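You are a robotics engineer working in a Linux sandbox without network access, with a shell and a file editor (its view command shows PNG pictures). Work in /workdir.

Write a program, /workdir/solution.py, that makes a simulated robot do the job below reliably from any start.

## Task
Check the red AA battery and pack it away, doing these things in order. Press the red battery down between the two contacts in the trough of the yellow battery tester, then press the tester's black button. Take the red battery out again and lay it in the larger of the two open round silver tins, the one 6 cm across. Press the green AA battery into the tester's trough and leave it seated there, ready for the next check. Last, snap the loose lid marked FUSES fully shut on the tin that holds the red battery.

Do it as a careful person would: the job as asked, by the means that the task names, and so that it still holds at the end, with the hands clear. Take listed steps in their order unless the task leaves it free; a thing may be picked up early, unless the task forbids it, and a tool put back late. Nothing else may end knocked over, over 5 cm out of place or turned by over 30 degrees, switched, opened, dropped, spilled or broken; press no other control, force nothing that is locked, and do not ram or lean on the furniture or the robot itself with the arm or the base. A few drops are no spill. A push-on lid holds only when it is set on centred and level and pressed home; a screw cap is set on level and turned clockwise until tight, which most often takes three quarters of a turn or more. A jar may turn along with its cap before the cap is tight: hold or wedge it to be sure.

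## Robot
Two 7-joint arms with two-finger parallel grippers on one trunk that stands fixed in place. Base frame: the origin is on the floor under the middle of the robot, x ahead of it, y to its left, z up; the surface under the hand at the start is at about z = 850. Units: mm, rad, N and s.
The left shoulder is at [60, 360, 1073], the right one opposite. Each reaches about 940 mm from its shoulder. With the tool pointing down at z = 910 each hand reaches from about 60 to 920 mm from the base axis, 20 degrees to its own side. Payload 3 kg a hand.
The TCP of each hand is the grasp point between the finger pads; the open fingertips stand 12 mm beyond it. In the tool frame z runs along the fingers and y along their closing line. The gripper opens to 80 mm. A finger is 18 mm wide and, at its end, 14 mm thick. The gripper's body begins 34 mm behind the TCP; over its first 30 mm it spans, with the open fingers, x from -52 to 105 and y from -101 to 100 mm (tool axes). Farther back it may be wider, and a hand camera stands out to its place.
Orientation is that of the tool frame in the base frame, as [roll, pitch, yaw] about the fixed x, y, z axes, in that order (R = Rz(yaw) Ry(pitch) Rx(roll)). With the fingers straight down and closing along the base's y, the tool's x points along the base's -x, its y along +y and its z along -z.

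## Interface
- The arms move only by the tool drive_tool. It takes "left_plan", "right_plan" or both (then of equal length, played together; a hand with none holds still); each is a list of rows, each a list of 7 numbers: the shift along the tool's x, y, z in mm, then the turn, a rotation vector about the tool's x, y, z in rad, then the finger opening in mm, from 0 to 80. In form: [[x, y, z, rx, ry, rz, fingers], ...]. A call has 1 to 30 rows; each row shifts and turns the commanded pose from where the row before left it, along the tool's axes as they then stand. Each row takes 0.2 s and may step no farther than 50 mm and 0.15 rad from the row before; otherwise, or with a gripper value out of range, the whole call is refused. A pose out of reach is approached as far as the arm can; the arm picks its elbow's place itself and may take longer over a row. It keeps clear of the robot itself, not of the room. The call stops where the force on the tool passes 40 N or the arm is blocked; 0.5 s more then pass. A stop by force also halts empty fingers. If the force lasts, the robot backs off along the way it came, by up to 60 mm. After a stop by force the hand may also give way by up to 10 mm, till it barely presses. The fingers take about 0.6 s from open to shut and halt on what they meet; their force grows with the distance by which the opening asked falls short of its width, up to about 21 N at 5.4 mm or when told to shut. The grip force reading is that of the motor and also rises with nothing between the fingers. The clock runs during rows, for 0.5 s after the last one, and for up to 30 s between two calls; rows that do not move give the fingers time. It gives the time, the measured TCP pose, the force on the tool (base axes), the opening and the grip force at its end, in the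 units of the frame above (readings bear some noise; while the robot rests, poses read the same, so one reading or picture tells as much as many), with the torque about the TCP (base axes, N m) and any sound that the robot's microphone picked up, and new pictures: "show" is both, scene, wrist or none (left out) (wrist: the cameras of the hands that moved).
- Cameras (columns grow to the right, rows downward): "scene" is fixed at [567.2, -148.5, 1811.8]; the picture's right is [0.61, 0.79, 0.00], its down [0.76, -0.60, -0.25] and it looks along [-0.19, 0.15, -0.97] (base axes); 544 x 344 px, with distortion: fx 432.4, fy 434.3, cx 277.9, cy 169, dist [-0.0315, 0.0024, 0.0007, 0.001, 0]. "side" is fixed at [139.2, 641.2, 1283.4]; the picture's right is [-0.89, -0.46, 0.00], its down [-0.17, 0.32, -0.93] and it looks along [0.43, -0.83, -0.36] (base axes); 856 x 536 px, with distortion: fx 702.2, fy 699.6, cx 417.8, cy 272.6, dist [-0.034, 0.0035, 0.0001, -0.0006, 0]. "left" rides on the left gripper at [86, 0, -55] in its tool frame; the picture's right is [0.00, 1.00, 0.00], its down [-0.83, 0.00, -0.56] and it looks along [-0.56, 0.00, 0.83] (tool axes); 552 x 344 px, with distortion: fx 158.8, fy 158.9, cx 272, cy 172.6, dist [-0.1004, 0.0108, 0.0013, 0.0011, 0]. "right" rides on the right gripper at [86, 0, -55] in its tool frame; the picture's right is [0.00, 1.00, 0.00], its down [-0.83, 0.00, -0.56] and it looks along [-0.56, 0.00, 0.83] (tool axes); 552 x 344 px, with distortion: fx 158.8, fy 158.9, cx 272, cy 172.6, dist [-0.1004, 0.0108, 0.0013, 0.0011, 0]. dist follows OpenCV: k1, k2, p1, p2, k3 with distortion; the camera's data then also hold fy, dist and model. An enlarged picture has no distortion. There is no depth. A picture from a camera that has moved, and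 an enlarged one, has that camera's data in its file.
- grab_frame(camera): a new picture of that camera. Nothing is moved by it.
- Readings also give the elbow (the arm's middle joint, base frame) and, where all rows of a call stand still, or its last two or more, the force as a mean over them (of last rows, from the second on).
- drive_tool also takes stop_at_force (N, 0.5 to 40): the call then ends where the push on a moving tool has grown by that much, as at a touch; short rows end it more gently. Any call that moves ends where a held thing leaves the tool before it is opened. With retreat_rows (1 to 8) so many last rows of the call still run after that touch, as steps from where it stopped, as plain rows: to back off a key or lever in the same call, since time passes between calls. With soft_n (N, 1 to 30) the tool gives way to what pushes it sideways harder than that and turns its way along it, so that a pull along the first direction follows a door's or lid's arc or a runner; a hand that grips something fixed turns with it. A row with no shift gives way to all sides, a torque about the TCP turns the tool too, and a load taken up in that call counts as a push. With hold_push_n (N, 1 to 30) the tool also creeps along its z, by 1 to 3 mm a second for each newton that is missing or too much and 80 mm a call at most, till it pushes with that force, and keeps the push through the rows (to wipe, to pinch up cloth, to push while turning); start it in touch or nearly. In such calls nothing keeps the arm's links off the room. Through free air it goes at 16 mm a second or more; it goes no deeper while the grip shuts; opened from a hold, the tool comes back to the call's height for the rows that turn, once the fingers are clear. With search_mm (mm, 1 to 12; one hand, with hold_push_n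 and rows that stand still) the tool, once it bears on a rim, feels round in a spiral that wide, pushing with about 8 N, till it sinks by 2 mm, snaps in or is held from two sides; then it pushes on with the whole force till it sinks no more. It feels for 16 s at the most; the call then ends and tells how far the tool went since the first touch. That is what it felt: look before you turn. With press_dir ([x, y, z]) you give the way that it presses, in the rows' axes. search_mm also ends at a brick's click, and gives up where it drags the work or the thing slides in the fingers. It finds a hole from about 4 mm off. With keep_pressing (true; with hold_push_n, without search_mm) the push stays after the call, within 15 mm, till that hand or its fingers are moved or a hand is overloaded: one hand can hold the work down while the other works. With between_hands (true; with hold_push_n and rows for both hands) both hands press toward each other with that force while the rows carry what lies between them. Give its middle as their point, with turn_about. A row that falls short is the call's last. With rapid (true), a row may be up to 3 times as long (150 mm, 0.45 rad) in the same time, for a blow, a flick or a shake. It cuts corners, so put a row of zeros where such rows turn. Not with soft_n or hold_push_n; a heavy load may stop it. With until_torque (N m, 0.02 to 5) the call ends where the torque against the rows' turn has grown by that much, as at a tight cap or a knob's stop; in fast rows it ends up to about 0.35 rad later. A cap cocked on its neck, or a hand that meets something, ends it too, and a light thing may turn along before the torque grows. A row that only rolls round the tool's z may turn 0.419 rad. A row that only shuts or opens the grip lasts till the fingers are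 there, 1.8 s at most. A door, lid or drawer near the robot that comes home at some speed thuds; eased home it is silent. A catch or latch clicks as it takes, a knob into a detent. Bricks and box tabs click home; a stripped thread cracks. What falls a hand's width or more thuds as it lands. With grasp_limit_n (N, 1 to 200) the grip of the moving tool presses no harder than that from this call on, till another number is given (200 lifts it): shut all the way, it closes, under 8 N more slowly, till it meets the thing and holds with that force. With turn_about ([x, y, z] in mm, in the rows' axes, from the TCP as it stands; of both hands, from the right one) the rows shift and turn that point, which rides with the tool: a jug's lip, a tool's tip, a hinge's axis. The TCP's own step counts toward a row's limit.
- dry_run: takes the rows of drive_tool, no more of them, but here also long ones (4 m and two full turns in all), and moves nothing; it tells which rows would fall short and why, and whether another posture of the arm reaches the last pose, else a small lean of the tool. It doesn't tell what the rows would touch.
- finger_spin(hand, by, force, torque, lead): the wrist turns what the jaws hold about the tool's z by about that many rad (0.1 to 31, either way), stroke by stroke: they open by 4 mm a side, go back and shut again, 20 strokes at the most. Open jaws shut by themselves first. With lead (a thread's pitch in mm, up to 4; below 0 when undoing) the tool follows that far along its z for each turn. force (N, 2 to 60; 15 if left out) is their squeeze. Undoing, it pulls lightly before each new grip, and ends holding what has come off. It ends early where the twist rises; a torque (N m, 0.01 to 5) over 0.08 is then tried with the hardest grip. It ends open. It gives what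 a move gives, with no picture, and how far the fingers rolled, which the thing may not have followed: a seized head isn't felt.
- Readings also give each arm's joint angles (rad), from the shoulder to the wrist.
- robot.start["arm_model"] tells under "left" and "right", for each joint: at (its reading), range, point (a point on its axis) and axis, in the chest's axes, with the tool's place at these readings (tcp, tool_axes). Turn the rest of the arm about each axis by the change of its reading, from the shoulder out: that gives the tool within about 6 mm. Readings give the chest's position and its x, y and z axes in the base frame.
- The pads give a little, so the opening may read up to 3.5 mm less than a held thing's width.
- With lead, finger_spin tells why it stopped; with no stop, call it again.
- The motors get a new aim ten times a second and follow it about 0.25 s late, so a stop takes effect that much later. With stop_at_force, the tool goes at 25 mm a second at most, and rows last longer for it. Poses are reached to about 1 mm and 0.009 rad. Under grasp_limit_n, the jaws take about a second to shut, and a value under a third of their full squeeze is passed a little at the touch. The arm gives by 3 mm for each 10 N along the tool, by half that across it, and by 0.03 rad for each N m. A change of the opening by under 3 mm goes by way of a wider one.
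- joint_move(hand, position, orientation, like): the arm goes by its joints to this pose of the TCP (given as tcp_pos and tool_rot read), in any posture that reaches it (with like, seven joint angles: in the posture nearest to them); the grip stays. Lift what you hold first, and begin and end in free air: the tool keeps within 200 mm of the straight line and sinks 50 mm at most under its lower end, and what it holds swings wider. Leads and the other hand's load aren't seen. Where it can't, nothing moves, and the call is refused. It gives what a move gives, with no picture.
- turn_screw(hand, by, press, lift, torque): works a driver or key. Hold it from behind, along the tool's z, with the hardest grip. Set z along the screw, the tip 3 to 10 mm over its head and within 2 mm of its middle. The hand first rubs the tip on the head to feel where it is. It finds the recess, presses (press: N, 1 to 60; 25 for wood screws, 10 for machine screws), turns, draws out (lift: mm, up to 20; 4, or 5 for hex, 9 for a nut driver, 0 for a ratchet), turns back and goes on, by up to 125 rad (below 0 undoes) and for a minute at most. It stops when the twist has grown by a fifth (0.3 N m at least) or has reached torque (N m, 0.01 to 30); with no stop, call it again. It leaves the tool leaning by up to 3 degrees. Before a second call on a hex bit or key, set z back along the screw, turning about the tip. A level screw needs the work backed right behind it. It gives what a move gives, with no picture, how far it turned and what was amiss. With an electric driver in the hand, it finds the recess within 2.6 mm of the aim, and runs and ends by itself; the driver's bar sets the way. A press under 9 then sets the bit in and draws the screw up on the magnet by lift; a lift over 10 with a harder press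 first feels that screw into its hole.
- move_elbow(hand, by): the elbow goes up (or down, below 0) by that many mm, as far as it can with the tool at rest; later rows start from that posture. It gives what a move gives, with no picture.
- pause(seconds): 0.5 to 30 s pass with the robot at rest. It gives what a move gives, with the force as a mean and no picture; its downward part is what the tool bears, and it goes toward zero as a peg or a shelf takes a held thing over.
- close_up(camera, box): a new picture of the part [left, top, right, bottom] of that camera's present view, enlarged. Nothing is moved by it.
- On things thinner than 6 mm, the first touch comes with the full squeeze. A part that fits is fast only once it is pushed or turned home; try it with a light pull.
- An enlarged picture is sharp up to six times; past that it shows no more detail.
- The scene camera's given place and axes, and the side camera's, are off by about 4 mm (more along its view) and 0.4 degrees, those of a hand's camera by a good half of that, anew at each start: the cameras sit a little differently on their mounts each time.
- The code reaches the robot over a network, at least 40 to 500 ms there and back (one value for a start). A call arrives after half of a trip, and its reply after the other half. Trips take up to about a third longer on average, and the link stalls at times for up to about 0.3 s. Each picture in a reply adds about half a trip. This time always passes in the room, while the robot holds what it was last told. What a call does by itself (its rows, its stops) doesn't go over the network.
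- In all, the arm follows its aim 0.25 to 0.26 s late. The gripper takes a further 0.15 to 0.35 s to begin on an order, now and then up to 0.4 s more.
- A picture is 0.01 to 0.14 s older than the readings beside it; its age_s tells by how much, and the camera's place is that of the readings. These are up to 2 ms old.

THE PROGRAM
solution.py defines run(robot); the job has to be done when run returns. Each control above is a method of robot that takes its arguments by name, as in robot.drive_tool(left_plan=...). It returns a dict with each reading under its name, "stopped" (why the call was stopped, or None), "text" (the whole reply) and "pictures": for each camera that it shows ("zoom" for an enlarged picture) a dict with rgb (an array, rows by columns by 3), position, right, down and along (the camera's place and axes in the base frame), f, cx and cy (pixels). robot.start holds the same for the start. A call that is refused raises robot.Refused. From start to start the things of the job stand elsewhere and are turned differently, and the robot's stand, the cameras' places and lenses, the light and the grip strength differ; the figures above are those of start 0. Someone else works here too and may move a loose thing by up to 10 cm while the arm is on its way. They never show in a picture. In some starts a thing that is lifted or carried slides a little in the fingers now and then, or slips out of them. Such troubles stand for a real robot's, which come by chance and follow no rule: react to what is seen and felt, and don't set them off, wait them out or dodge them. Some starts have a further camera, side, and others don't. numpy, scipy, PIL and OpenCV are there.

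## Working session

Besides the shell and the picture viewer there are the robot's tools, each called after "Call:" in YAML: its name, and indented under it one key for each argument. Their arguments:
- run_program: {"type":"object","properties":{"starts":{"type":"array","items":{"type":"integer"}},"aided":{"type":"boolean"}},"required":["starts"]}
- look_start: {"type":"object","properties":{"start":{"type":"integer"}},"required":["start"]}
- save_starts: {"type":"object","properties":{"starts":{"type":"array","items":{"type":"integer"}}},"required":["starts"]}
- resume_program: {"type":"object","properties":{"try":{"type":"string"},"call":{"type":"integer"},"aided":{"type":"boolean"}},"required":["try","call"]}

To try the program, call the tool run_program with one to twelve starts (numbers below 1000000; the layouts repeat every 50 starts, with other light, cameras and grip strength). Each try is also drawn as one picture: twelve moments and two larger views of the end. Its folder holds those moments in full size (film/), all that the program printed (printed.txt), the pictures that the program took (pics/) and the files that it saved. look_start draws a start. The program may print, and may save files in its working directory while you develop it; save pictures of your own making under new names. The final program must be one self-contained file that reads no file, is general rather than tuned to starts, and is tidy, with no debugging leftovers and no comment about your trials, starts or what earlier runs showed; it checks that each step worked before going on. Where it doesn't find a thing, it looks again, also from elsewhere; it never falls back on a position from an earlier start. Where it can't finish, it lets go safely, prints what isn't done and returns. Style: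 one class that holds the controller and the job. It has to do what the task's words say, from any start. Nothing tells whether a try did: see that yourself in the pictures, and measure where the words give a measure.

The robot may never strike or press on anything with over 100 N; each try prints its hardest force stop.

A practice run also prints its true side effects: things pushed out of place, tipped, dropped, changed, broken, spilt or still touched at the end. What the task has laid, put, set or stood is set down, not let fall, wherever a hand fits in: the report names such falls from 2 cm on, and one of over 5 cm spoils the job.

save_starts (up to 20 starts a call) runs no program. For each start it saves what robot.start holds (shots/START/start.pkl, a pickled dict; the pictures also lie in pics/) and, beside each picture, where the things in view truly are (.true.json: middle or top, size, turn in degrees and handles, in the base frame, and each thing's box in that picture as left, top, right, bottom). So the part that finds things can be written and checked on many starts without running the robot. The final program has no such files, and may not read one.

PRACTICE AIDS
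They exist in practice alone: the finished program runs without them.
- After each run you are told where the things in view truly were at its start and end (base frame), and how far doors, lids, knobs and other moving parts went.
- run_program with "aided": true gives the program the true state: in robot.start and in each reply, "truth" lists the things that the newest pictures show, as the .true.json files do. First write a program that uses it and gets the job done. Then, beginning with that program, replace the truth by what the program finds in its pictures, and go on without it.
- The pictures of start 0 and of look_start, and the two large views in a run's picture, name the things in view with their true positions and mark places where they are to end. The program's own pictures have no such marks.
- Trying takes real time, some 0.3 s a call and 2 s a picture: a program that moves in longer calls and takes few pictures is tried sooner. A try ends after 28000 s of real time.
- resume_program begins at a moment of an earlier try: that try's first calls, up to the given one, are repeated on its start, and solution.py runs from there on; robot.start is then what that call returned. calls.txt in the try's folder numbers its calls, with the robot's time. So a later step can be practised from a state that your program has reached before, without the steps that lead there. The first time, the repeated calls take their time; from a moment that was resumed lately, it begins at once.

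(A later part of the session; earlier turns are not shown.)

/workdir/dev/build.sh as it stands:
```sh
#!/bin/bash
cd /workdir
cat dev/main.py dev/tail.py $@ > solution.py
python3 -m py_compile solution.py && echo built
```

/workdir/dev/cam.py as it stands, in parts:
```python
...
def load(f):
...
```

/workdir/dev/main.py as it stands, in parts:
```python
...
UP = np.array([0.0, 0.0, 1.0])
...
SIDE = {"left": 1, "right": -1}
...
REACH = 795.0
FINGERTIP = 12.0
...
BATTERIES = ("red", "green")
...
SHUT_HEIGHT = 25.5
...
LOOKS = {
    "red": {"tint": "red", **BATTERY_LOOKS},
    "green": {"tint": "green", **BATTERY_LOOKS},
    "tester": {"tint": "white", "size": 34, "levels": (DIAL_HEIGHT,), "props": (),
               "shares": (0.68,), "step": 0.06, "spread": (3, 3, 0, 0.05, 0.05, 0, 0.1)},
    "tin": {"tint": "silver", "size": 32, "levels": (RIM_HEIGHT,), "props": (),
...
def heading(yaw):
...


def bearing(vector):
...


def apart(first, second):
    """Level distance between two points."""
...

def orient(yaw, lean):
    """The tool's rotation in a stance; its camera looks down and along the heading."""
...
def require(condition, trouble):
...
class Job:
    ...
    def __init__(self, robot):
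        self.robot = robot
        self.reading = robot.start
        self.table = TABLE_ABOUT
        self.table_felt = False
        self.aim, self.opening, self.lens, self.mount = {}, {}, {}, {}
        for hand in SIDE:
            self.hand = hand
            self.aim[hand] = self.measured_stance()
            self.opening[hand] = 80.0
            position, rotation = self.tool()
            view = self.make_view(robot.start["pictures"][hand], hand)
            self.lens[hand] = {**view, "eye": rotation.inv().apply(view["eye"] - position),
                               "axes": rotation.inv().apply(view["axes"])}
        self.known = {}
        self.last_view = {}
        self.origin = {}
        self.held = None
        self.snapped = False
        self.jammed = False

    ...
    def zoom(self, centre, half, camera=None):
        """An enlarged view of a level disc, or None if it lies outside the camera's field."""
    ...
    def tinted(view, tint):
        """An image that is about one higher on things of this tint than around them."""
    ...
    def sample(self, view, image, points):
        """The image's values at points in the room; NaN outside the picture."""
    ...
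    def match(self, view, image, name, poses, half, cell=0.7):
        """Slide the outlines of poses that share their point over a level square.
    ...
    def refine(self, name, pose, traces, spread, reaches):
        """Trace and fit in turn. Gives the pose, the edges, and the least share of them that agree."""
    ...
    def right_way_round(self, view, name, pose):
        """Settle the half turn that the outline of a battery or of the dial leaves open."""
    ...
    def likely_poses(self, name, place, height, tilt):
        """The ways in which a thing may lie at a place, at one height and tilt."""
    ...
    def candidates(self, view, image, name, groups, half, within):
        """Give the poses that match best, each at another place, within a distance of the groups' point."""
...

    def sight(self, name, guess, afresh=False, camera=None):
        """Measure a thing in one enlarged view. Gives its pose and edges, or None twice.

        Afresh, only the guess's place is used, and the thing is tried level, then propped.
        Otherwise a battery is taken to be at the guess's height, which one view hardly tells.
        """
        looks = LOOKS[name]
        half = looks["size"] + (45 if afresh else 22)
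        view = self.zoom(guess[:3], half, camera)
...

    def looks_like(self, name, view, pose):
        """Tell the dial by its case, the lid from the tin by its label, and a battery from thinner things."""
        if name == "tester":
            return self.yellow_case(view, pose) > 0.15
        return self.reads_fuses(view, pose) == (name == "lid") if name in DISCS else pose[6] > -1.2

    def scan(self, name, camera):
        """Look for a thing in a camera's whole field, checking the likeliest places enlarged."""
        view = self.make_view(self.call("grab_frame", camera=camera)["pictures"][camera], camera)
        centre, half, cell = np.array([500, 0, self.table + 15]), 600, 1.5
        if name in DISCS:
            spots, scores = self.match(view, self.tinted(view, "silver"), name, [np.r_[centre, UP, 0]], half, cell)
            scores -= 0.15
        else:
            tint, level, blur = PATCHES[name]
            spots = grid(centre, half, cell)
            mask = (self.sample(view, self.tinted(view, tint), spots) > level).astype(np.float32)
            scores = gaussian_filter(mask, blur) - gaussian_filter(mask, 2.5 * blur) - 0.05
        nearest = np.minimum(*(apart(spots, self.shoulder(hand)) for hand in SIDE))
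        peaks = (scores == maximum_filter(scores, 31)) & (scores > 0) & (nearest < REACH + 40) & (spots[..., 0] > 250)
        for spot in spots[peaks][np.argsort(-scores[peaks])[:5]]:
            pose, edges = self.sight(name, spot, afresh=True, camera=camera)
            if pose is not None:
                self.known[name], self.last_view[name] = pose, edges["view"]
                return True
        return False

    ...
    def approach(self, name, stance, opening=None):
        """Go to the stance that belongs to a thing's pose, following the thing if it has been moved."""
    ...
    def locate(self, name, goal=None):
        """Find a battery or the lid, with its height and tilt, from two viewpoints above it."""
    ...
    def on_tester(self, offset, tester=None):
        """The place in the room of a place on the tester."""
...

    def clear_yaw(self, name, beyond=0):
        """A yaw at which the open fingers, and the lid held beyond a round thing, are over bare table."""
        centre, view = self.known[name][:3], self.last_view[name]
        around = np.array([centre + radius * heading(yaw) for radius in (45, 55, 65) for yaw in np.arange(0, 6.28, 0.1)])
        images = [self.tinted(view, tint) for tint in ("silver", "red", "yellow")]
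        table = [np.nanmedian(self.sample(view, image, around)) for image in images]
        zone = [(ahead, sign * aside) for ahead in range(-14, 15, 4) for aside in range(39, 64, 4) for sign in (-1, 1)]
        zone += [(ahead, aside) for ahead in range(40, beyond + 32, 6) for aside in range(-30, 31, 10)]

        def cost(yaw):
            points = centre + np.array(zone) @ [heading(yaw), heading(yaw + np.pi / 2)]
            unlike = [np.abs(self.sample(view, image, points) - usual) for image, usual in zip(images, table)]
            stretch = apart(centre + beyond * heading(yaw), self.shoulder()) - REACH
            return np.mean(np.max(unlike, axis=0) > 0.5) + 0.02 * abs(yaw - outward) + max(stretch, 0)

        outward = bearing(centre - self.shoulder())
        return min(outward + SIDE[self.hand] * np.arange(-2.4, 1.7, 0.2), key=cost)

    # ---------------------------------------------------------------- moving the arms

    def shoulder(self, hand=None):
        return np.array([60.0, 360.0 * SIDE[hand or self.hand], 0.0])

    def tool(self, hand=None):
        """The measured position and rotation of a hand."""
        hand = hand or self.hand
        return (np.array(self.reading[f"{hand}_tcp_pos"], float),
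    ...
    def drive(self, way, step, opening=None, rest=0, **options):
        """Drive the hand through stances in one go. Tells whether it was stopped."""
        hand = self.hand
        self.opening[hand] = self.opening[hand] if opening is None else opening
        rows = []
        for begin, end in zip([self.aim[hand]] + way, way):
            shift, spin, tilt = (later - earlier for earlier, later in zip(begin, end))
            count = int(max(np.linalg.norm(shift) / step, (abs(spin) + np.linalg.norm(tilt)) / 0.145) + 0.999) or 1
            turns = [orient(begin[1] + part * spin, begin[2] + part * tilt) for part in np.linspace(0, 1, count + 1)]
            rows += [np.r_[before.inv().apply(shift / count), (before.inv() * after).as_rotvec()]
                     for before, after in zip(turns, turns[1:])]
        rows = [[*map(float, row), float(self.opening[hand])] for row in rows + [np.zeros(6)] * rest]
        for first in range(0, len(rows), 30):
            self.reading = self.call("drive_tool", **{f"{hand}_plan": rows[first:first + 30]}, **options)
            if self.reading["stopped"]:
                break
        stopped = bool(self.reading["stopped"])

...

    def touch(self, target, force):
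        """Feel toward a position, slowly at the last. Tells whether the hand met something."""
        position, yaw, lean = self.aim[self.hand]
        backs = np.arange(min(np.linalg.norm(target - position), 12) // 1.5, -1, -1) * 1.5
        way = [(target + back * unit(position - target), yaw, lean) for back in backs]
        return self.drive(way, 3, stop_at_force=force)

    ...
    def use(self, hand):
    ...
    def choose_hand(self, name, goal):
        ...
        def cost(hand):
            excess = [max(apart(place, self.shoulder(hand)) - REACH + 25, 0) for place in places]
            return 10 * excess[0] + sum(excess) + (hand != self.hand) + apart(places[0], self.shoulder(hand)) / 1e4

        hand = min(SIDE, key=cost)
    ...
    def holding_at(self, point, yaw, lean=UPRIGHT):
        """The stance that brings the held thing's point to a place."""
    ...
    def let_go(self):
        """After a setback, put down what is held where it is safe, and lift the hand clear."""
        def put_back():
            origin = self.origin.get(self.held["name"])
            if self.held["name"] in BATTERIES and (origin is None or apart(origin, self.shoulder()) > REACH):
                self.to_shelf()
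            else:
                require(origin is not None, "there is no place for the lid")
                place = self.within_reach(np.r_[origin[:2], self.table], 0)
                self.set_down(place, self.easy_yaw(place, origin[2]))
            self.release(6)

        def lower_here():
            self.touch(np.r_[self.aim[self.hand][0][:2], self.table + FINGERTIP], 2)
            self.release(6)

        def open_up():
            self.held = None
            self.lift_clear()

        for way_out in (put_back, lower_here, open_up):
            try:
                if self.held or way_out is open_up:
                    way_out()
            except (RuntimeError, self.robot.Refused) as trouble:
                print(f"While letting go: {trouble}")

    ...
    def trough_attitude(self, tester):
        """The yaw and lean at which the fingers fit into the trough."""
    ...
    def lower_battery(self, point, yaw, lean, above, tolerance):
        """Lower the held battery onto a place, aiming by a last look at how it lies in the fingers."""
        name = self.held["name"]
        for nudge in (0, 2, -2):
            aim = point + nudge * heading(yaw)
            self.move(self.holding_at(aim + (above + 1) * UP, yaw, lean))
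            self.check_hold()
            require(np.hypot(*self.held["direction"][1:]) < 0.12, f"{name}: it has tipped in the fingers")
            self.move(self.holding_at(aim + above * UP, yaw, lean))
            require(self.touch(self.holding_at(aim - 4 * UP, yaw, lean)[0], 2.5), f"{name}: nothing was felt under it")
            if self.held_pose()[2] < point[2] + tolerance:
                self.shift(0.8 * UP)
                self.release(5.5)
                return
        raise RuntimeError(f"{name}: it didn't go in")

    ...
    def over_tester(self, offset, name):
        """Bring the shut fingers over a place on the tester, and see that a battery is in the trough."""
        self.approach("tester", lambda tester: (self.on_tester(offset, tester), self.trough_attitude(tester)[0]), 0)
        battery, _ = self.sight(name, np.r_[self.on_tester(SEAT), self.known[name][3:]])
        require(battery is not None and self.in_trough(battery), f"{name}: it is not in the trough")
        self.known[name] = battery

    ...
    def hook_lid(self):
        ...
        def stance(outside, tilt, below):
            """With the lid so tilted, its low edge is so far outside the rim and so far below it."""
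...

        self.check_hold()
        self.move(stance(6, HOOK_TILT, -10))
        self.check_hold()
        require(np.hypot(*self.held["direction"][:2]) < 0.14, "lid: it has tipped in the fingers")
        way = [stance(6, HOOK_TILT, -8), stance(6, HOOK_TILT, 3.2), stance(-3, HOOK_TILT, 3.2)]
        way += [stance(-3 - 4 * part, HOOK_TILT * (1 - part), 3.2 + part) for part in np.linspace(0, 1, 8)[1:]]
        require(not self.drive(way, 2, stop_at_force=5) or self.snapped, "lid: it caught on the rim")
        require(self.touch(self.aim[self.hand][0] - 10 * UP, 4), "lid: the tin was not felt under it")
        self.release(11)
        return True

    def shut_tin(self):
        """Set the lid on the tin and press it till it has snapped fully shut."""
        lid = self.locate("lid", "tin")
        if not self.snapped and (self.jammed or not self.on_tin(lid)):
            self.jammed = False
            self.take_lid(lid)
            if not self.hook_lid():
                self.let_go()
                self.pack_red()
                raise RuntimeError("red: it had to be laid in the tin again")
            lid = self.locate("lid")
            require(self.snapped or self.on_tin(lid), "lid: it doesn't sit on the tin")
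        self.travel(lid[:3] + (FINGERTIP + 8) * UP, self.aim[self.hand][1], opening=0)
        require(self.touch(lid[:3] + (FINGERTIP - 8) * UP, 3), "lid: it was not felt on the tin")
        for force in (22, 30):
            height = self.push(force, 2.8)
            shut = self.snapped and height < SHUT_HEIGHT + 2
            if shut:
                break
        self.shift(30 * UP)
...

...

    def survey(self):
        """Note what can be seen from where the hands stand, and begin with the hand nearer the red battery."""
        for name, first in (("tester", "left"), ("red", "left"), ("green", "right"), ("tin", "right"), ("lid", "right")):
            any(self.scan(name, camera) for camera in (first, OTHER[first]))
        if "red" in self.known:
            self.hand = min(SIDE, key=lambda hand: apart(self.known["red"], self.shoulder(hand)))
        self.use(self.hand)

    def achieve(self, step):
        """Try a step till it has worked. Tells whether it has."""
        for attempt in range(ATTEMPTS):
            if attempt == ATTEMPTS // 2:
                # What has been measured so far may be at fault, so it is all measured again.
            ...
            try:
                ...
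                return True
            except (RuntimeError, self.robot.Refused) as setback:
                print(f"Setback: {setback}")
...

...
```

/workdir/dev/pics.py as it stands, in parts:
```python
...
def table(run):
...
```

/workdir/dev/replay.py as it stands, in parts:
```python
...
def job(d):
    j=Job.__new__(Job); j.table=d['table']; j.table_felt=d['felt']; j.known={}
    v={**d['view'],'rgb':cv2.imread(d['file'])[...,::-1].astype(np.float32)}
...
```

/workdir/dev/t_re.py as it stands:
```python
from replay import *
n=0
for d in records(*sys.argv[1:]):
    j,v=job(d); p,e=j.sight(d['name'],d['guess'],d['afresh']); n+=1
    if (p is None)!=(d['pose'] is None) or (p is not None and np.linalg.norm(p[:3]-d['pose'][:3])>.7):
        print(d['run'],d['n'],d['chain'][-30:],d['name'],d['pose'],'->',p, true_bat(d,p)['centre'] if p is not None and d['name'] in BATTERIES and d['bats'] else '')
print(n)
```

View /workdir/runs/028_start173/film.png

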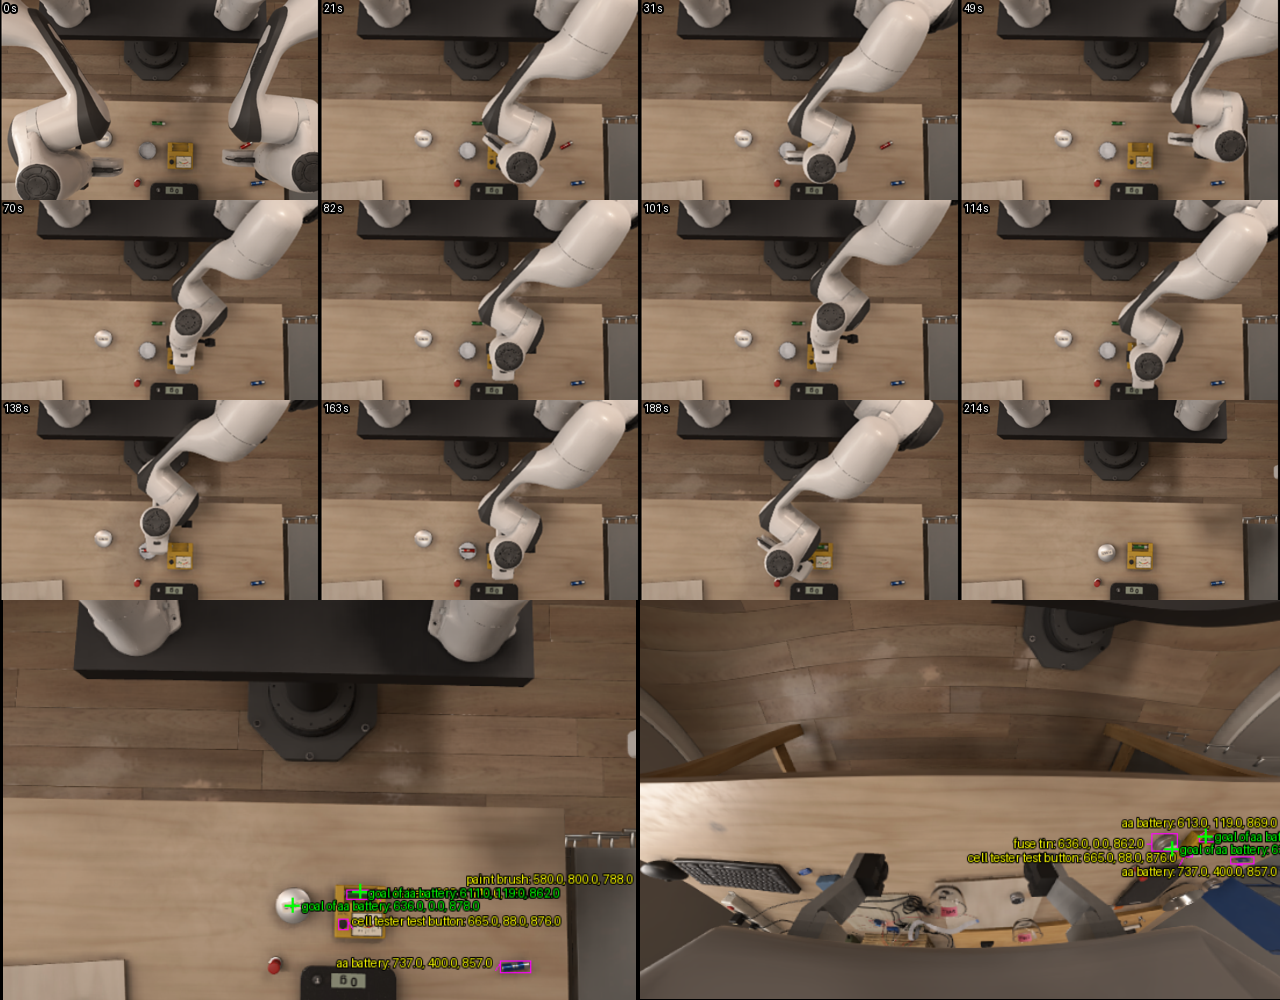

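```bash
cd /workdir; for s in 152 164 166 156; do echo == $s; grep -n "shut_tin" runs/028_start$s/log.txt | tail -16 | cut -c1-190 | grep -v "err "; done; python3 - <<'E'
import pickle,glob
for r in sorted(glob.glob('runs/028_*')):
    D=pickle.load(open(r+'/data.pkl','rb'))
    t=D[-1]['truth']; l=t['fuse tin lid']; n=t['fuse tin']
    print(r,l['centre'],l.get('tilt'),l['size'] if 'size' in l else '',n['centre'],n.get('size'))
E
```

```text
== 152
159:131    sight shut_tin>hook_lid>check_hold lid   [ 565.41 -184.3   909.84    0.01    0.      1.     -0.  ] 0.9 dT [-0.59 -0.3   5.84]
161:132 t223.1 r shut_tin>hook_lid>move>drive rows4 [520.3, -198.9, 902.3] F [-0.2, 0.3, -0.4] w 62.3 
162:133    sight shut_tin>hook_lid>check_hold lid   [ 518.78 -199.23  900.99   -0.17   -0.05    0.98   -0.  ] 0.88 dT [-2.22 -1.23  4.99]
164:134 t228.7 r shut_tin>hook_lid>drive rows20 [535.9, -194.1, 882.7] F [0.6, 0.4, 0.0] w 62.3 
165:135 t230.8 r shut_tin>hook_lid>touch>drive rows7 [536.3, -193.3, 877.6] F [0.6, 0.5, 0.7] w 62.3 TOUCH 6
166:136 t232.2 r shut_tin>hook_lid>release>fingers>drive rows1 [536.3, -193.3, 877.6] F [0.3, 0.1, 0.4] w 73.1 
167:137 t233.8 r shut_tin>hook_lid>release>shift>move>drive rows4 [535.1, -194.5, 907.4] F [0.5, -0.3, 0.1] w 73.1 
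169:138 t235.5 r shut_tin>locate>travel>move>drive rows4 [595.5, -203.6, 950.2] F [0.1, 0.4, -0.2] w 79.9 
170:139    sight shut_tin>locate lid afresh  [ 535.61 -194.16  875.37    0.02   -0.02    1.     -0.  ] 0.92 dT [-0.39 -1.16  4.37]
171:140 t237.6 r shut_tin>locate>travel>move>drive rows3 [575.7, -148.7, 948.8] F [0.7, -0.7, -0.1] w 79.9 
173:141    sight shut_tin>locate lid   [ 535.29 -193.5   876.2     0.      0.      1.     -0.  ] 0.99 dT [-0.71 -0.5   5.2 ]
175:142 t240.0 r shut_tin>travel>move>drive rows4 [535.2, -192.5, 894.7] F [0.9, -0.2, 0.3] w 0.3 
176:143 t242.1 r shut_tin>touch>drive rows10 [535.5, -193.4, 888.8] F [-0.5, 0.0, 0.7] w 0.3 TOUCH 6 heard: snap
177:144 t246.0 r shut_tin>push>drive rows15 [537.4, -192.9, 887.9] F [-0.8, 0.1, 22.0] w 0.3 
178:145 t247.6 r shut_tin>shift>move>drive rows4 [535.4, -193.9, 908.0] F [1.0, -0.9, 0.7] w 0.3 
180:146 t248.8 r shut_tin>shift>move>drive rows2 [536.8, -193.0, 917.7] F [0.2, 0.2, 0.4] w 0.3 
== 164
183:137    sight shut_tin>hook_lid>check_hold lid   [ 475.08 -130.24  900.71   -0.17   -0.05    0.98   -0.  ] 0.93 dT [-0.92  0.76  4.71]
185:138 t235.8 r shut_tin>hook_lid>drive rows19 [489.0, -126.1, 884.2] F [0.2, 0.9, 0.6] w 62.3 
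186:139 t237.8 r shut_tin>hook_lid>touch>drive rows7 [489.0, -126.4, 879.7] F [-0.1, 0.0, 0.2] w 62.3 TOUCH 6
187:140 t239.7 r shut_tin>hook_lid>release>fingers>drive rows1 [488.7, -125.9, 879.7] F [0.7, 1.1, -0.7] w 73.3 
188:141 t241.3 r shut_tin>hook_lid>release>shift>move>drive rows4 [487.6, -126.0, 909.5] F [0.4, -0.1, 0.5] w 73.3 
189:142 t243.0 r shut_tin>locate>travel>move>drive rows4 [548.5, -127.8, 950.3] F [-0.1, -1.3, 0.9] w 79.9 
191:143 t244.3 r shut_tin>locate>travel>move>drive rows2 [552.6, -123.8, 949.8] F [-0.3, 1.1, 0.1] w 79.9 
192:144    sight shut_tin>locate lid afresh  [ 489.77 -125.38  874.3     0.03   -0.05    1.     -0.  ] 0.86 dT [ 0.77 -0.38  3.3 ]
193:145 t246.4 r shut_tin>locate>travel>move>drive rows3 [525.1, -73.0, 949.5] F [0.1, -0.2, 0.7] w 79.9 
195:146    sight shut_tin>locate lid   [ 489.18 -124.74  875.83    0.      0.01    1.     -0.  ] 1.0 dT [0.18 0.26 4.83]
197:147 t248.7 r shut_tin>travel>move>drive rows4 [492.8, -121.0, 894.6] F [0.6, -0.8, 0.5] w 0.0 
199:148 t249.9 r shut_tin>travel>move>drive rows2 [490.1, -125.4, 893.9] F [0.9, 0.3, 1.0] w 0.0 
200:149 t251.9 r shut_tin>touch>drive rows10 [489.6, -126.1, 888.7] F [-0.8, 0.2, 0.5] w 0.0 TOUCH 6 heard: snap
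201:150 t255.9 r shut_tin>push>drive rows15 [490.9, -125.2, 888.1] F [-1.9, -0.1, 19.5] w 0.0 
202:151 t257.7 r shut_tin>shift>move>drive rows4 [486.9, -128.1, 908.4] F [-1.0, -0.1, -0.5] w 0.0 
204:152 t258.9 r shut_tin>shift>move>drive rows2 [492.1, -123.5, 918.2] F [0.2, 0.2, -0.4] w 0.0 
== 166
160:132    sight shut_tin>hook_lid>check_hold lid   [ 592.94 -110.8   911.13    0.      0.      1.     -0.  ] 0.95 dT [-0.06 -0.8   5.13]
162:133 t175.5 r shut_tin>hook_lid>move>drive rows4 [551.0, -132.2, 902.1] F [0.9, 0.4, -0.3] w 62.5 
163:134    sight shut_tin>hook_lid>check_hold lid   [ 550.82 -131.96  899.6    -0.17   -0.07    0.98   -0.  ] 0.89 dT [-1.18  0.04  4.6 ]
165:135 t180.2 r shut_tin>hook_lid>drive rows19 [565.3, -123.6, 883.8] F [0.0, 0.6, -0.1] w 62.5 
166:136 t181.9 r shut_tin>hook_lid>touch>drive rows7 [564.9, -123.9, 878.2] F [-0.6, 0.1, 0.3] w 62.5 TOUCH 6
167:137 t183.1 r shut_tin>hook_lid>release>fingers>drive rows1 [564.9, -123.9, 878.2] F [-0.3, -0.7, 0.1] w 73.4  heard: snap
168:138 t184.4 r shut_tin>hook_lid>release>shift>move>drive rows4 [564.7, -123.4, 908.5] F [-0.3, 0.7, 0.8] w 73.4 
169:139 t185.8 r shut_tin>locate>travel>move>drive rows4 [626.7, -126.8, 950.9] F [0.2, -0.2, -0.1] w 79.9 
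170:140    sight shut_tin>locate lid afresh  [ 565.12 -125.01  874.7     0.04   -0.05    1.     -0.  ] 0.88 dT [ 0.12 -1.01  3.7 ]
171:141 t187.2 r shut_tin>locate>travel>move>drive rows3 [603.5, -75.6, 949.8] F [0.0, 0.0, -0.8] w 79.9 
172:142    sight shut_tin>locate lid   [ 565.2  -124.07  875.74    0.01    0.01    1.     -0.  ] 1.0 dT [ 0.2  -0.07  4.74]
174:143 t188.7 r shut_tin>travel>move>drive rows4 [564.9, -123.4, 893.0] F [1.0, -0.5, 0.2] w 0.0 
176:144 t190.3 r shut_tin>touch>drive rows10 [565.3, -124.1, 888.7] F [0.6, -1.6, -0.7] w 0.0 TOUCH 5
177:145 t193.9 r shut_tin>push>drive rows15 [567.4, -123.1, 888.0] F [-2.4, -0.9, 21.6] w 0.0 
178:146 t195.2 r shut_tin>shift>move>drive rows4 [565.2, -124.2, 907.9] F [-0.1, 0.3, 0.3] w 0.0 
180:147 t196.2 r shut_tin>shift>move>drive rows2 [567.6, -123.3, 917.6] F [0.4, 0.4, 0.2] w 0.0 
== 156
157:131    sight shut_tin>hook_lid>check_hold lid   [ 588.96 -136.32  905.51    0.01   -0.      1.     -0.  ] 0.86 dT [-1.04 -0.32  4.51]
159:132 t201.2 r shut_tin>hook_lid>move>drive rows4 [560.2, -178.6, 906.2] F [0.7, -0.5, -1.6] w 62.5 
161:133    sight shut_tin>hook_lid>check_hold lid   [ 560.37 -177.73  900.12   -0.09   -0.14    0.99   -0.  ] 0.94 dT [-0.63 -1.73  5.12]
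163:134 t206.4 r shut_tin>hook_lid>drive rows20 [569.6, -162.4, 886.7] F [0.4, -0.1, 0.8] w 62.5 
164:135 t208.3 r shut_tin>hook_lid>touch>drive rows7 [570.2, -162.5, 881.6] F [-0.8, -0.2, 0.5] w 62.5 TOUCH 6
165:136 t209.6 r shut_tin>hook_lid>release>fingers>drive rows1 [570.2, -162.5, 881.5] F [-0.2, 0.0, 0.7] w 73.5 
166:137 t211.2 r shut_tin>hook_lid>release>shift>move>drive rows4 [569.4, -162.0, 912.5] F [-0.3, -0.8, -0.8] w 73.5 
167:138 t213.3 r shut_tin>locate>travel>move>drive rows7 [631.2, -168.8, 949.8] F [0.5, 0.3, -0.3] w 79.9 
168:139    sight shut_tin>locate lid afresh  [ 569.98 -162.71  875.47    0.03   -0.04    1.     -0.  ] 0.87 dT [-0.02 -0.71  4.47]
169:140 t215.2 r shut_tin>locate>travel>move>drive rows3 [610.4, -116.6, 949.4] F [-0.7, 0.1, 0.4] w 79.9 
170:141    sight shut_tin>locate lid   [ 569.39 -162.2   876.36    0.01    0.01    1.     -0.  ] 0.98 dT [-0.61 -0.2   5.36]
172:142 t217.3 r shut_tin>travel>move>drive rows4 [569.6, -163.1, 895.2] F [-0.3, 0.4, 0.3] w 0.0 
173:143 t219.3 r shut_tin>touch>drive rows10 [570.2, -162.8, 888.6] F [0.2, 0.2, 0.0] w 0.0 TOUCH 6
174:144 t223.0 r shut_tin>push>drive rows15 [572.2, -161.7, 887.0] F [-1.3, -0.8, 21.4] w 0.0  heard: snap
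175:145 t224.5 r shut_tin>shift>move>drive rows4 [569.9, -162.6, 906.7] F [-0.1, 0.3, 0.3] w 0.0 
177:146 t225.7 r shut_tin>shift>move>drive rows2 [573.1, -161.4, 917.1] F [0.0, 0.2, -0.2] w 0.0 
runs/028_start152 [537.0, -193.0, 871.0] 0 [63.0, 63.0, 11.0] [537.0, -193.0, 862.0] [62.0, 62.0, 24.0]
runs/028_start156 [571.0, -162.0, 870.0] 0 [63.0, 63.0, 11.0] [571.0, -162.0, 862.0] [62.0, 62.0, 24.0]
runs/028_start161 [536.0, -127.0, 870.0] 0 [63.0, 63.0, 11.0] [536.0, -127.0, 862.0] [62.0, 62.0, 24.0]
runs/028_start163 [492.0, -147.0, 870.0] 0 [63.0, 63.0, 11.0] [492.0, -147.0, 862.0] [62.0, 62.0, 24.0]
runs/028_start164 [491.0, -124.0, 871.0] 0 [63.0, 63.0, 11.0] [491.0, -125.0, 862.0] [62.0, 62.0, 24.0]
runs/028_start166 [566.0, -123.0, 871.0] 0 [63.0, 63.0, 11.0] [566.0, -123.0, 862.0] [62.0, 62.0, 24.0]
runs/028_start167 [777.0, -172.0, 870.0] 0 [63.0, 63.0, 11.0] [777.0, -172.0, 862.0] [62.0, 62.0, 24.0]
runs/028_start168 [705.0, -115.0, 870.0] 0 [63.0, 63.0, 11.0] [705.0, -115.0, 862.0] [62.0, 62.0, 24.0]
runs/028_start169 [647.0, -250.0, 870.0] 0 [63.0, 63.0, 11.0] [647.0, -250.0, 862.0] [62.0, 62.0, 24.0]
runs/028_start170 [515.0, -167.0, 870.0] 0 [63.0, 63.0, 11.0] [515.0, -167.0, 862.0] [62.0, 62.0, 24.0]
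runs/028_start173 [636.0, 0.0, 870.0] 0 [63.0, 63.0, 11.0] [636.0, 0.0, 862.0] [62.0, 62.0, 24.0]
runs/028_start179 [736.0, -191.0, 870.0] 0 [63.0, 63.0, 11.0] [736.0, -191.0, 862.0] [62.0, 62.0, 24.0]
```

```bash
cd /workdir; python3 - <<'E'
import cv2
a=cv2.imread('runs/028_start152/film.png')[600:]; b=cv2.imread('runs/027_start75/film.png')[600:]
import numpy as np
cv2.imwrite('dev/m1.png',cv2.resize(np.vstack([a,b]),None,fx=1.3,fy=1.3,interpolation=cv2.INTER_CUBIC))
E
```

```text
(no output)
```

View /workdir/dev/m1.png

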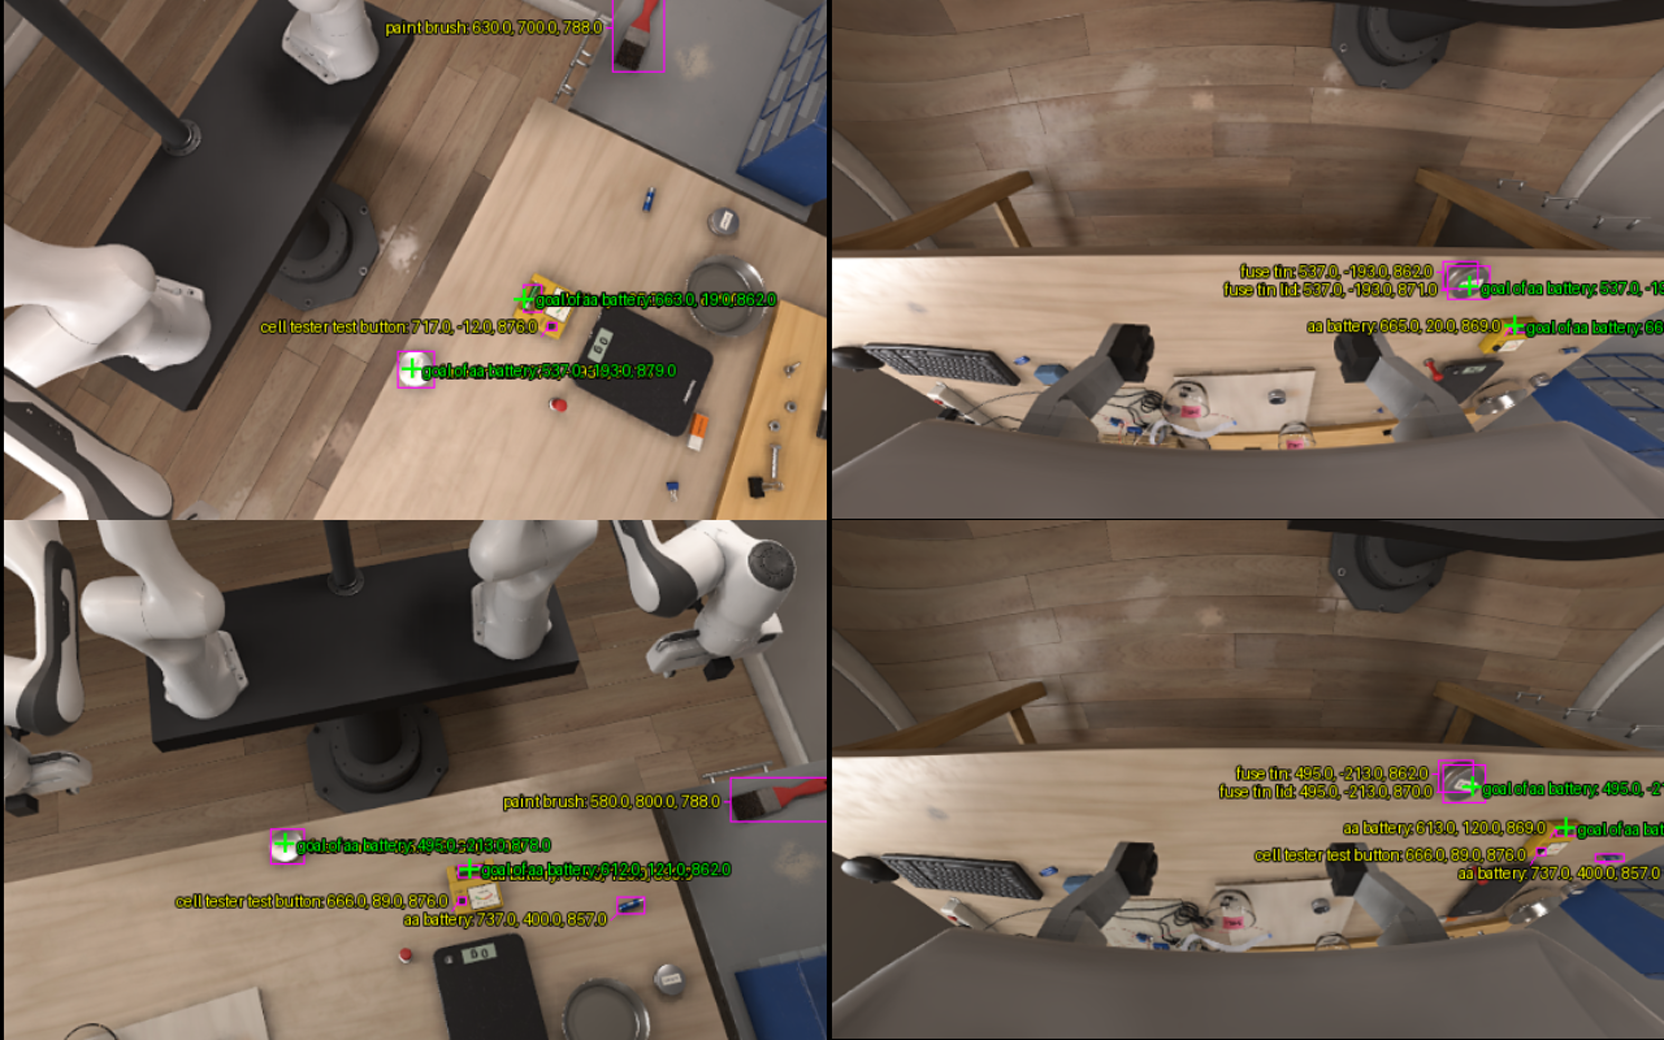

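```bash
cd /workdir; python3 - <<'E'
s=open('dev/main.py').read()
def rep(a,b):
    global s
    assert s.count(a)==1,(s.count(a),a)
    s=s.replace(a,b)
rep('''    def touch(self, target, force):
        """Feel toward a position, slowly at the last. Tells whether the hand met something."""
        position, yaw, lean = self.aim[self.hand]
        backs = np.arange(min(np.linalg.norm(target - position), 12) // 1.5, -1, -1) * 1.5
''','''    def touch(self, target, force, creep=1.5):
        """Feel toward a position, in short rows at the last. Tells whether the hand met something."""
        position, yaw, lean = self.aim[self.hand]
        backs = np.arange(min(np.linalg.norm(target - position), 12) // creep, -1, -1) * creep
''')
rep('''self.touch(self.aim[self.hand][0] - 10 * UP, 4)''','''self.touch(self.aim[self.hand][0] - 10 * UP, 3, creep=0.9)''')
rep('''self.touch(lid[:3] + (FINGERTIP - 8) * UP, 3)''','''self.touch(lid[:3] + (FINGERTIP - 8) * UP, 2, creep=0.9)''')
rep('''        self.robot = robot
''','''        self.robot = robot
        self.setbacks = RuntimeError, ValueError, robot.Refused
''')
rep('''except (RuntimeError, self.robot.Refused) as trouble:
                print(f"While letting go: {trouble}")''','''except self.setbacks as setback:
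                print(f"Setback while letting go: {setback}")''')
rep('''except (RuntimeError, self.robot.Refused) as setback:''','''except self.setbacks as setback:''')
open('dev/main.py','w').write(s)
import re
for i,l in enumerate(s.splitlines(),1):
    if len(l)>115: print(i,len(l),l.strip()[:60])
for n in re.findall(r'^([A-Z_]+) =',s,re.M):
    if len(re.findall(r'\b'+n+r'\b',s))<2: print('unused',n)
for n in re.findall(r'def (\w+)',s):
    if len(re.findall(r'\b'+n+r'\b',s))<2: print('unused',n)
E
python3 -m pyflakes dev/main.py 2>&1 | head; wc -l dev/main.py
```

```text
386 117 rounds = [[self.likely_poses(name, guess, *rest) for rest in
390 117 heights = [self.table + looks["levels"][0]] if name in ("tes
395 116 pose, (edges,), share = self.refine(name, pose, [{"view": vi
419 118 peaks = (scores == maximum_filter(scores, 31)) & (scores > 0
565 121 around = np.array([centre + radius * heading(yaw) for radius
568 119 zone = [(ahead, sign * aside) for ahead in range(-14, 15, 4)
621 117 turns = [orient(begin[1] + part * spin, begin[2] + part * ti
891 119 require(self.touch(self.holding_at(aim - 4 * UP, yaw, lean)[
928 116 self.approach("tester", lambda tester: (self.on_tester(offse
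1040 121 for name, first in (("tester", "left"), ("red", "left"), ("g
unused __init__
python3.13: No module named pyflakes
1082 dev/main.py
```

```bash
cd /workdir; python3 - <<'E'
s=open('dev/main.py').read()
def rep(a,b):
    global s
    assert s.count(a)==1,(s.count(a),a)
    s=s.replace(a,b)
old=s[s.index('    def sight('):s.index('    def looks_like(')]
rep(old,'''    def searches(self, name, guess, afresh):
        """Give the groups of poses to try in turn, with the share of the outline that must be seen."""
        looks = LOOKS[name]
        if afresh:
            doubts = (-20, 0, 20) if name == "tester" and not self.table_felt else (0,)
            level = [(height + doubt, 0) for height in looks["levels"] for doubt in doubts]
            for rests, needed in zip((level, looks["props"]), looks["shares"]):
                yield [self.likely_poses(name, guess, *rest) for rest in rests], needed
            return
        heights = [guess[2]]
        if name == "lid" and self.held:
            heights = guess[2] - np.array((0, 2, 4, 6))
        elif name in ("tester", "tin") and self.table_felt:
            heights = [self.table + looks["levels"][0]]
        yield [[np.r_[guess[:2], height, guess[3:]]] for height in heights], 0.55

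    def sight(self, name, guess, afresh=False, camera=None):
        """Measure a thing in one enlarged view. Gives its pose and edges, or None twice.

        Afresh, only the guess's place is used, and the thing is tried level, then propped.
        Otherwise a battery is taken to be at the guess's height, which one view hardly tells.
        """
        looks = LOOKS[name]
        half = looks["size"] + (45 if afresh else 22)
        view = self.zoom(guess[:3], half, camera)
        if view is None:
            return None, None
        image = self.tinted(view, looks["tint"])
        spread = np.array(looks["spread"], float)
        if name in BATTERIES and not afresh:
            spread[2] = 0
        elif not self.table_felt:
            spread[2] = 10
        untraced = [{"view": view, "image": image}]
        for groups, needed in self.searches(name, guess, afresh):
            for pose in self.candidates(view, image, name, groups, half, half if afresh else 22):
                pose = self.right_way_round(view, name, pose) if afresh else pose
                pose, (edges,), share = self.refine(name, pose, untraced, spread, (4, 2, 1))
                if share >= needed and (not afresh or self.looks_like(name, view, pose)):
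                    return pose, edges
        return None, None

''')
rep('''        peaks = (scores == maximum_filter(scores, 31)) & (scores > 0) & (nearest < REACH + 40) & (spots[..., 0] > 250)
''','''        reachable = (nearest < REACH + 40) & (spots[..., 0] > 250)
        peaks = (scores == maximum_filter(scores, 31)) & (scores > 0) & reachable
''')
old=s[s.index('    def clear_yaw('):s.index('    # ---------------------------------------------------------------- moving the arms')]
rep(old,'''    def clear_yaw(self, name, beyond=0):
        """A yaw at which the open fingers, and the lid held beyond a round thing, are over bare table."""
        centre, view = self.known[name][:3], self.last_view[name]
        outward = bearing(centre - self.shoulder())
        circle = np.array([heading(yaw) for yaw in np.arange(0, 2 * np.pi, 0.1)])
        around = centre + np.vstack([radius * circle for radius in (45, 55, 65)])
        images = [self.tinted(view, tint) for tint in ("silver", "red", "yellow")]
        bare = [np.nanmedian(self.sample(view, image, around)) for image in images]
        finger = [(ahead, aside) for ahead in range(-14, 15, 4) for aside in range(39, 64, 4)]
        lid = [(ahead, aside) for ahead in range(40, beyond + 32, 6) for aside in range(-30, 31, 10)]
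        zone = np.array(finger + [(ahead, -aside) for ahead, aside in finger] + lid)

        def cost(yaw):
            points = centre + zone @ [heading(yaw), heading(yaw + np.pi / 2)]
            unlike = [np.abs(self.sample(view, image, points) - usual) for image, usual in zip(images, bare)]
            stretch = apart(centre + beyond * heading(yaw), self.shoulder()) - REACH
            return np.mean(np.max(unlike, axis=0) > 0.5) + 0.02 * abs(yaw - outward) + max(stretch, 0)

        return min(outward + SIDE[self.hand] * np.arange(-2.4, 1.7, 0.2), key=cost)

''')
rep('''            count = int(max(np.linalg.norm(shift) / step, (abs(spin) + np.linalg.norm(tilt)) / 0.145) + 0.999) or 1
            turns = [orient(begin[1] + part * spin, begin[2] + part * tilt) for part in np.linspace(0, 1, count + 1)]
''','''            length, angle = np.linalg.norm(shift), abs(spin) + np.linalg.norm(tilt)
            count = int(max(length / step, angle / 0.145) + 0.999) or 1
            parts = np.linspace(0, 1, count + 1)
            turns = [orient(begin[1] + part * spin, begin[2] + part * tilt) for part in parts]
''')
rep('''            require(self.touch(self.holding_at(aim - 4 * UP, yaw, lean)[0], 2.5), f"{name}: nothing was felt under it")
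''','''            felt = self.touch(self.holding_at(aim - 4 * UP, yaw, lean)[0], 2.5)
            require(felt, f"{name}: nothing was felt under it")
''')
rep('''        self.approach("tester", lambda tester: (self.on_tester(offset, tester), self.trough_attitude(tester)[0]), 0)
''','''        def stance(tester):
            return self.on_tester(offset, tester), self.trough_attitude(tester)[0]

        self.approach("tester", stance, opening=0)
''')
old=s[s.index('    def survey('):s.index('    def achieve(')]
rep(old,'''    def survey(self):
        """Note what can be seen from where the hands stand, and begin with the hand nearer the red battery."""
        def nearer_hand(name):
            return min(SIDE, key=lambda hand: apart(self.known[name], self.tool(hand)[0]))

        for name in LOOKS:
            for camera in SIDE:
                if name not in self.known or nearer_hand(name) == camera:
                    self.scan(name, camera)
        self.use(nearer_hand("red") if "red" in self.known else self.hand)

''')
rep('''        lid = self.locate("lid", "tin")
        if not self.snapped and''','''        lid = self.locate("lid", "tin")
        self.snapped = self.snapped and abs(lid[2] - self.table - SHUT_HEIGHT) < 5
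        if not self.snapped and''')
open('dev/main.py','w').write(s)
for i,l in enumerate(s.splitlines(),1):
    if len(l)>112: print(i,len(l),l.strip()[:60])
E
dev/build.sh; timeout 550 python3 dev/t_re.py 028_start173 028_start152 2>&1 | tail
```

```text
421 115 spots, scores = self.match(view, self.tinted(view, "silver")
718 115 return 10 * excess[0] + sum(excess) + (hand != self.hand) + 
1023 113 require(self.touch(self.aim[self.hand][0] - 10 * UP, 3, cree
built
  File "/workdir/dev/t_re.py", line 4, in <module>
    j,v=job(d); p,e=j.sight(d['name'],d['guess'],d['afresh']); n+=1
                    ~~~~~~~^^^^^^^^^^^^^^^^^^^^^^^^^^^^^^^^^^
  File "/workdir/dev/main.py", line 402, in sight
    for groups, needed in self.searches(name, guess, afresh):
                          ~~~~~~~~~~~~~^^^^^^^^^^^^^^^^^^^^^
  File "/workdir/dev/main.py", line 378, in searches
    if name == "lid" and self.held:
                         ^^^^^^^^^
AttributeError: 'Job' object has no attribute 'held'
```

```bash
cd /workdir; python3 - <<'E'
s=open('dev/main.py').read()
def rep(a,b):
    global s
    assert s.count(a)==1,(s.count(a),a)
    s=s.replace(a,b)
rep("apart(self.known[name], self.tool(hand)[0]))","apart(self.known[name], self.shoulder(hand)))")
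rep('''            spots, scores = self.match(view, self.tinted(view, "silver"), name, [np.r_[centre, UP, 0]], half, cell)
''','''            image = self.tinted(view, "silver")
            spots, scores = self.match(view, image, name, [np.r_[centre, UP, 0]], half, cell)
''')
rep('''            excess = [max(apart(place, self.shoulder(hand)) - REACH + 25, 0) for place in places]
            return 10 * excess[0] + sum(excess) + (hand != self.hand) + apart(places[0], self.shoulder(hand)) / 1e4
''','''            distances = np.array([apart(place, self.shoulder(hand)) for place in places])
            excess = np.maximum(distances - REACH + 25, 0)
            return 10 * excess[0] + excess.sum() + (hand != self.hand) + distances[0] / 1e4
''')
rep('''        require(self.touch(self.aim[self.hand][0] - 10 * UP, 3, creep=0.9), "lid: the tin was not felt under it")
''','''        felt = self.touch(self.aim[self.hand][0] - 10 * UP, 3, creep=0.9)
        require(felt, "lid: the tin was not felt under it")
''')
open('dev/main.py','w').write(s)
r=open('dev/replay.py').read().replace("j.known={}","j.known={}; j.held=d['held']"); open('dev/replay.py','w').write(r)
E
dev/build.sh; timeout 550 python3 dev/t_re.py 028_start173 028_start152 2>&1 | tail
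```

```text
built
028_start152 36 >seat>lower_battery>check_hold red [659.79  20.03 888.5    0.01   1.    -0.01   0.66] -> [660.25  17.65 886.9    0.01   1.    -0.01   0.66] [660.0, 20.0, 888.0]
028_start152 75 k_red>lower_battery>check_hold red [ 527.31 -195.41  887.66    0.      1.      0.01    0.24] -> [ 527.31 -196.11  887.16    0.      1.      0.01    0.24] [527.0, -195.0, 887.0]
028_start152 97 seat>lower_battery>check_hold green [662.04  19.44 886.85   0.02   1.    -0.01  -0.44] -> [662.5   17.03 885.24   0.02   1.    -0.01  -0.44] [662.0, 20.0, 887.0]
028_start173 82 battery>grip_deeper>check_hold red [638.24 119.12 880.54   0.02   1.     0.01   0.42] -> [638.26 120.25 881.35   0.02   1.     0.01   0.42] [638.0, 120.0, 881.0]
028_start173 108 seat>lower_battery>check_hold green [612.87 118.33 886.72  -0.01  -1.     0.02  -1.17] -> [613.18 116.6  885.56  -0.01  -1.     0.02  -1.17] [612.0, 118.0, 887.0]
105
```

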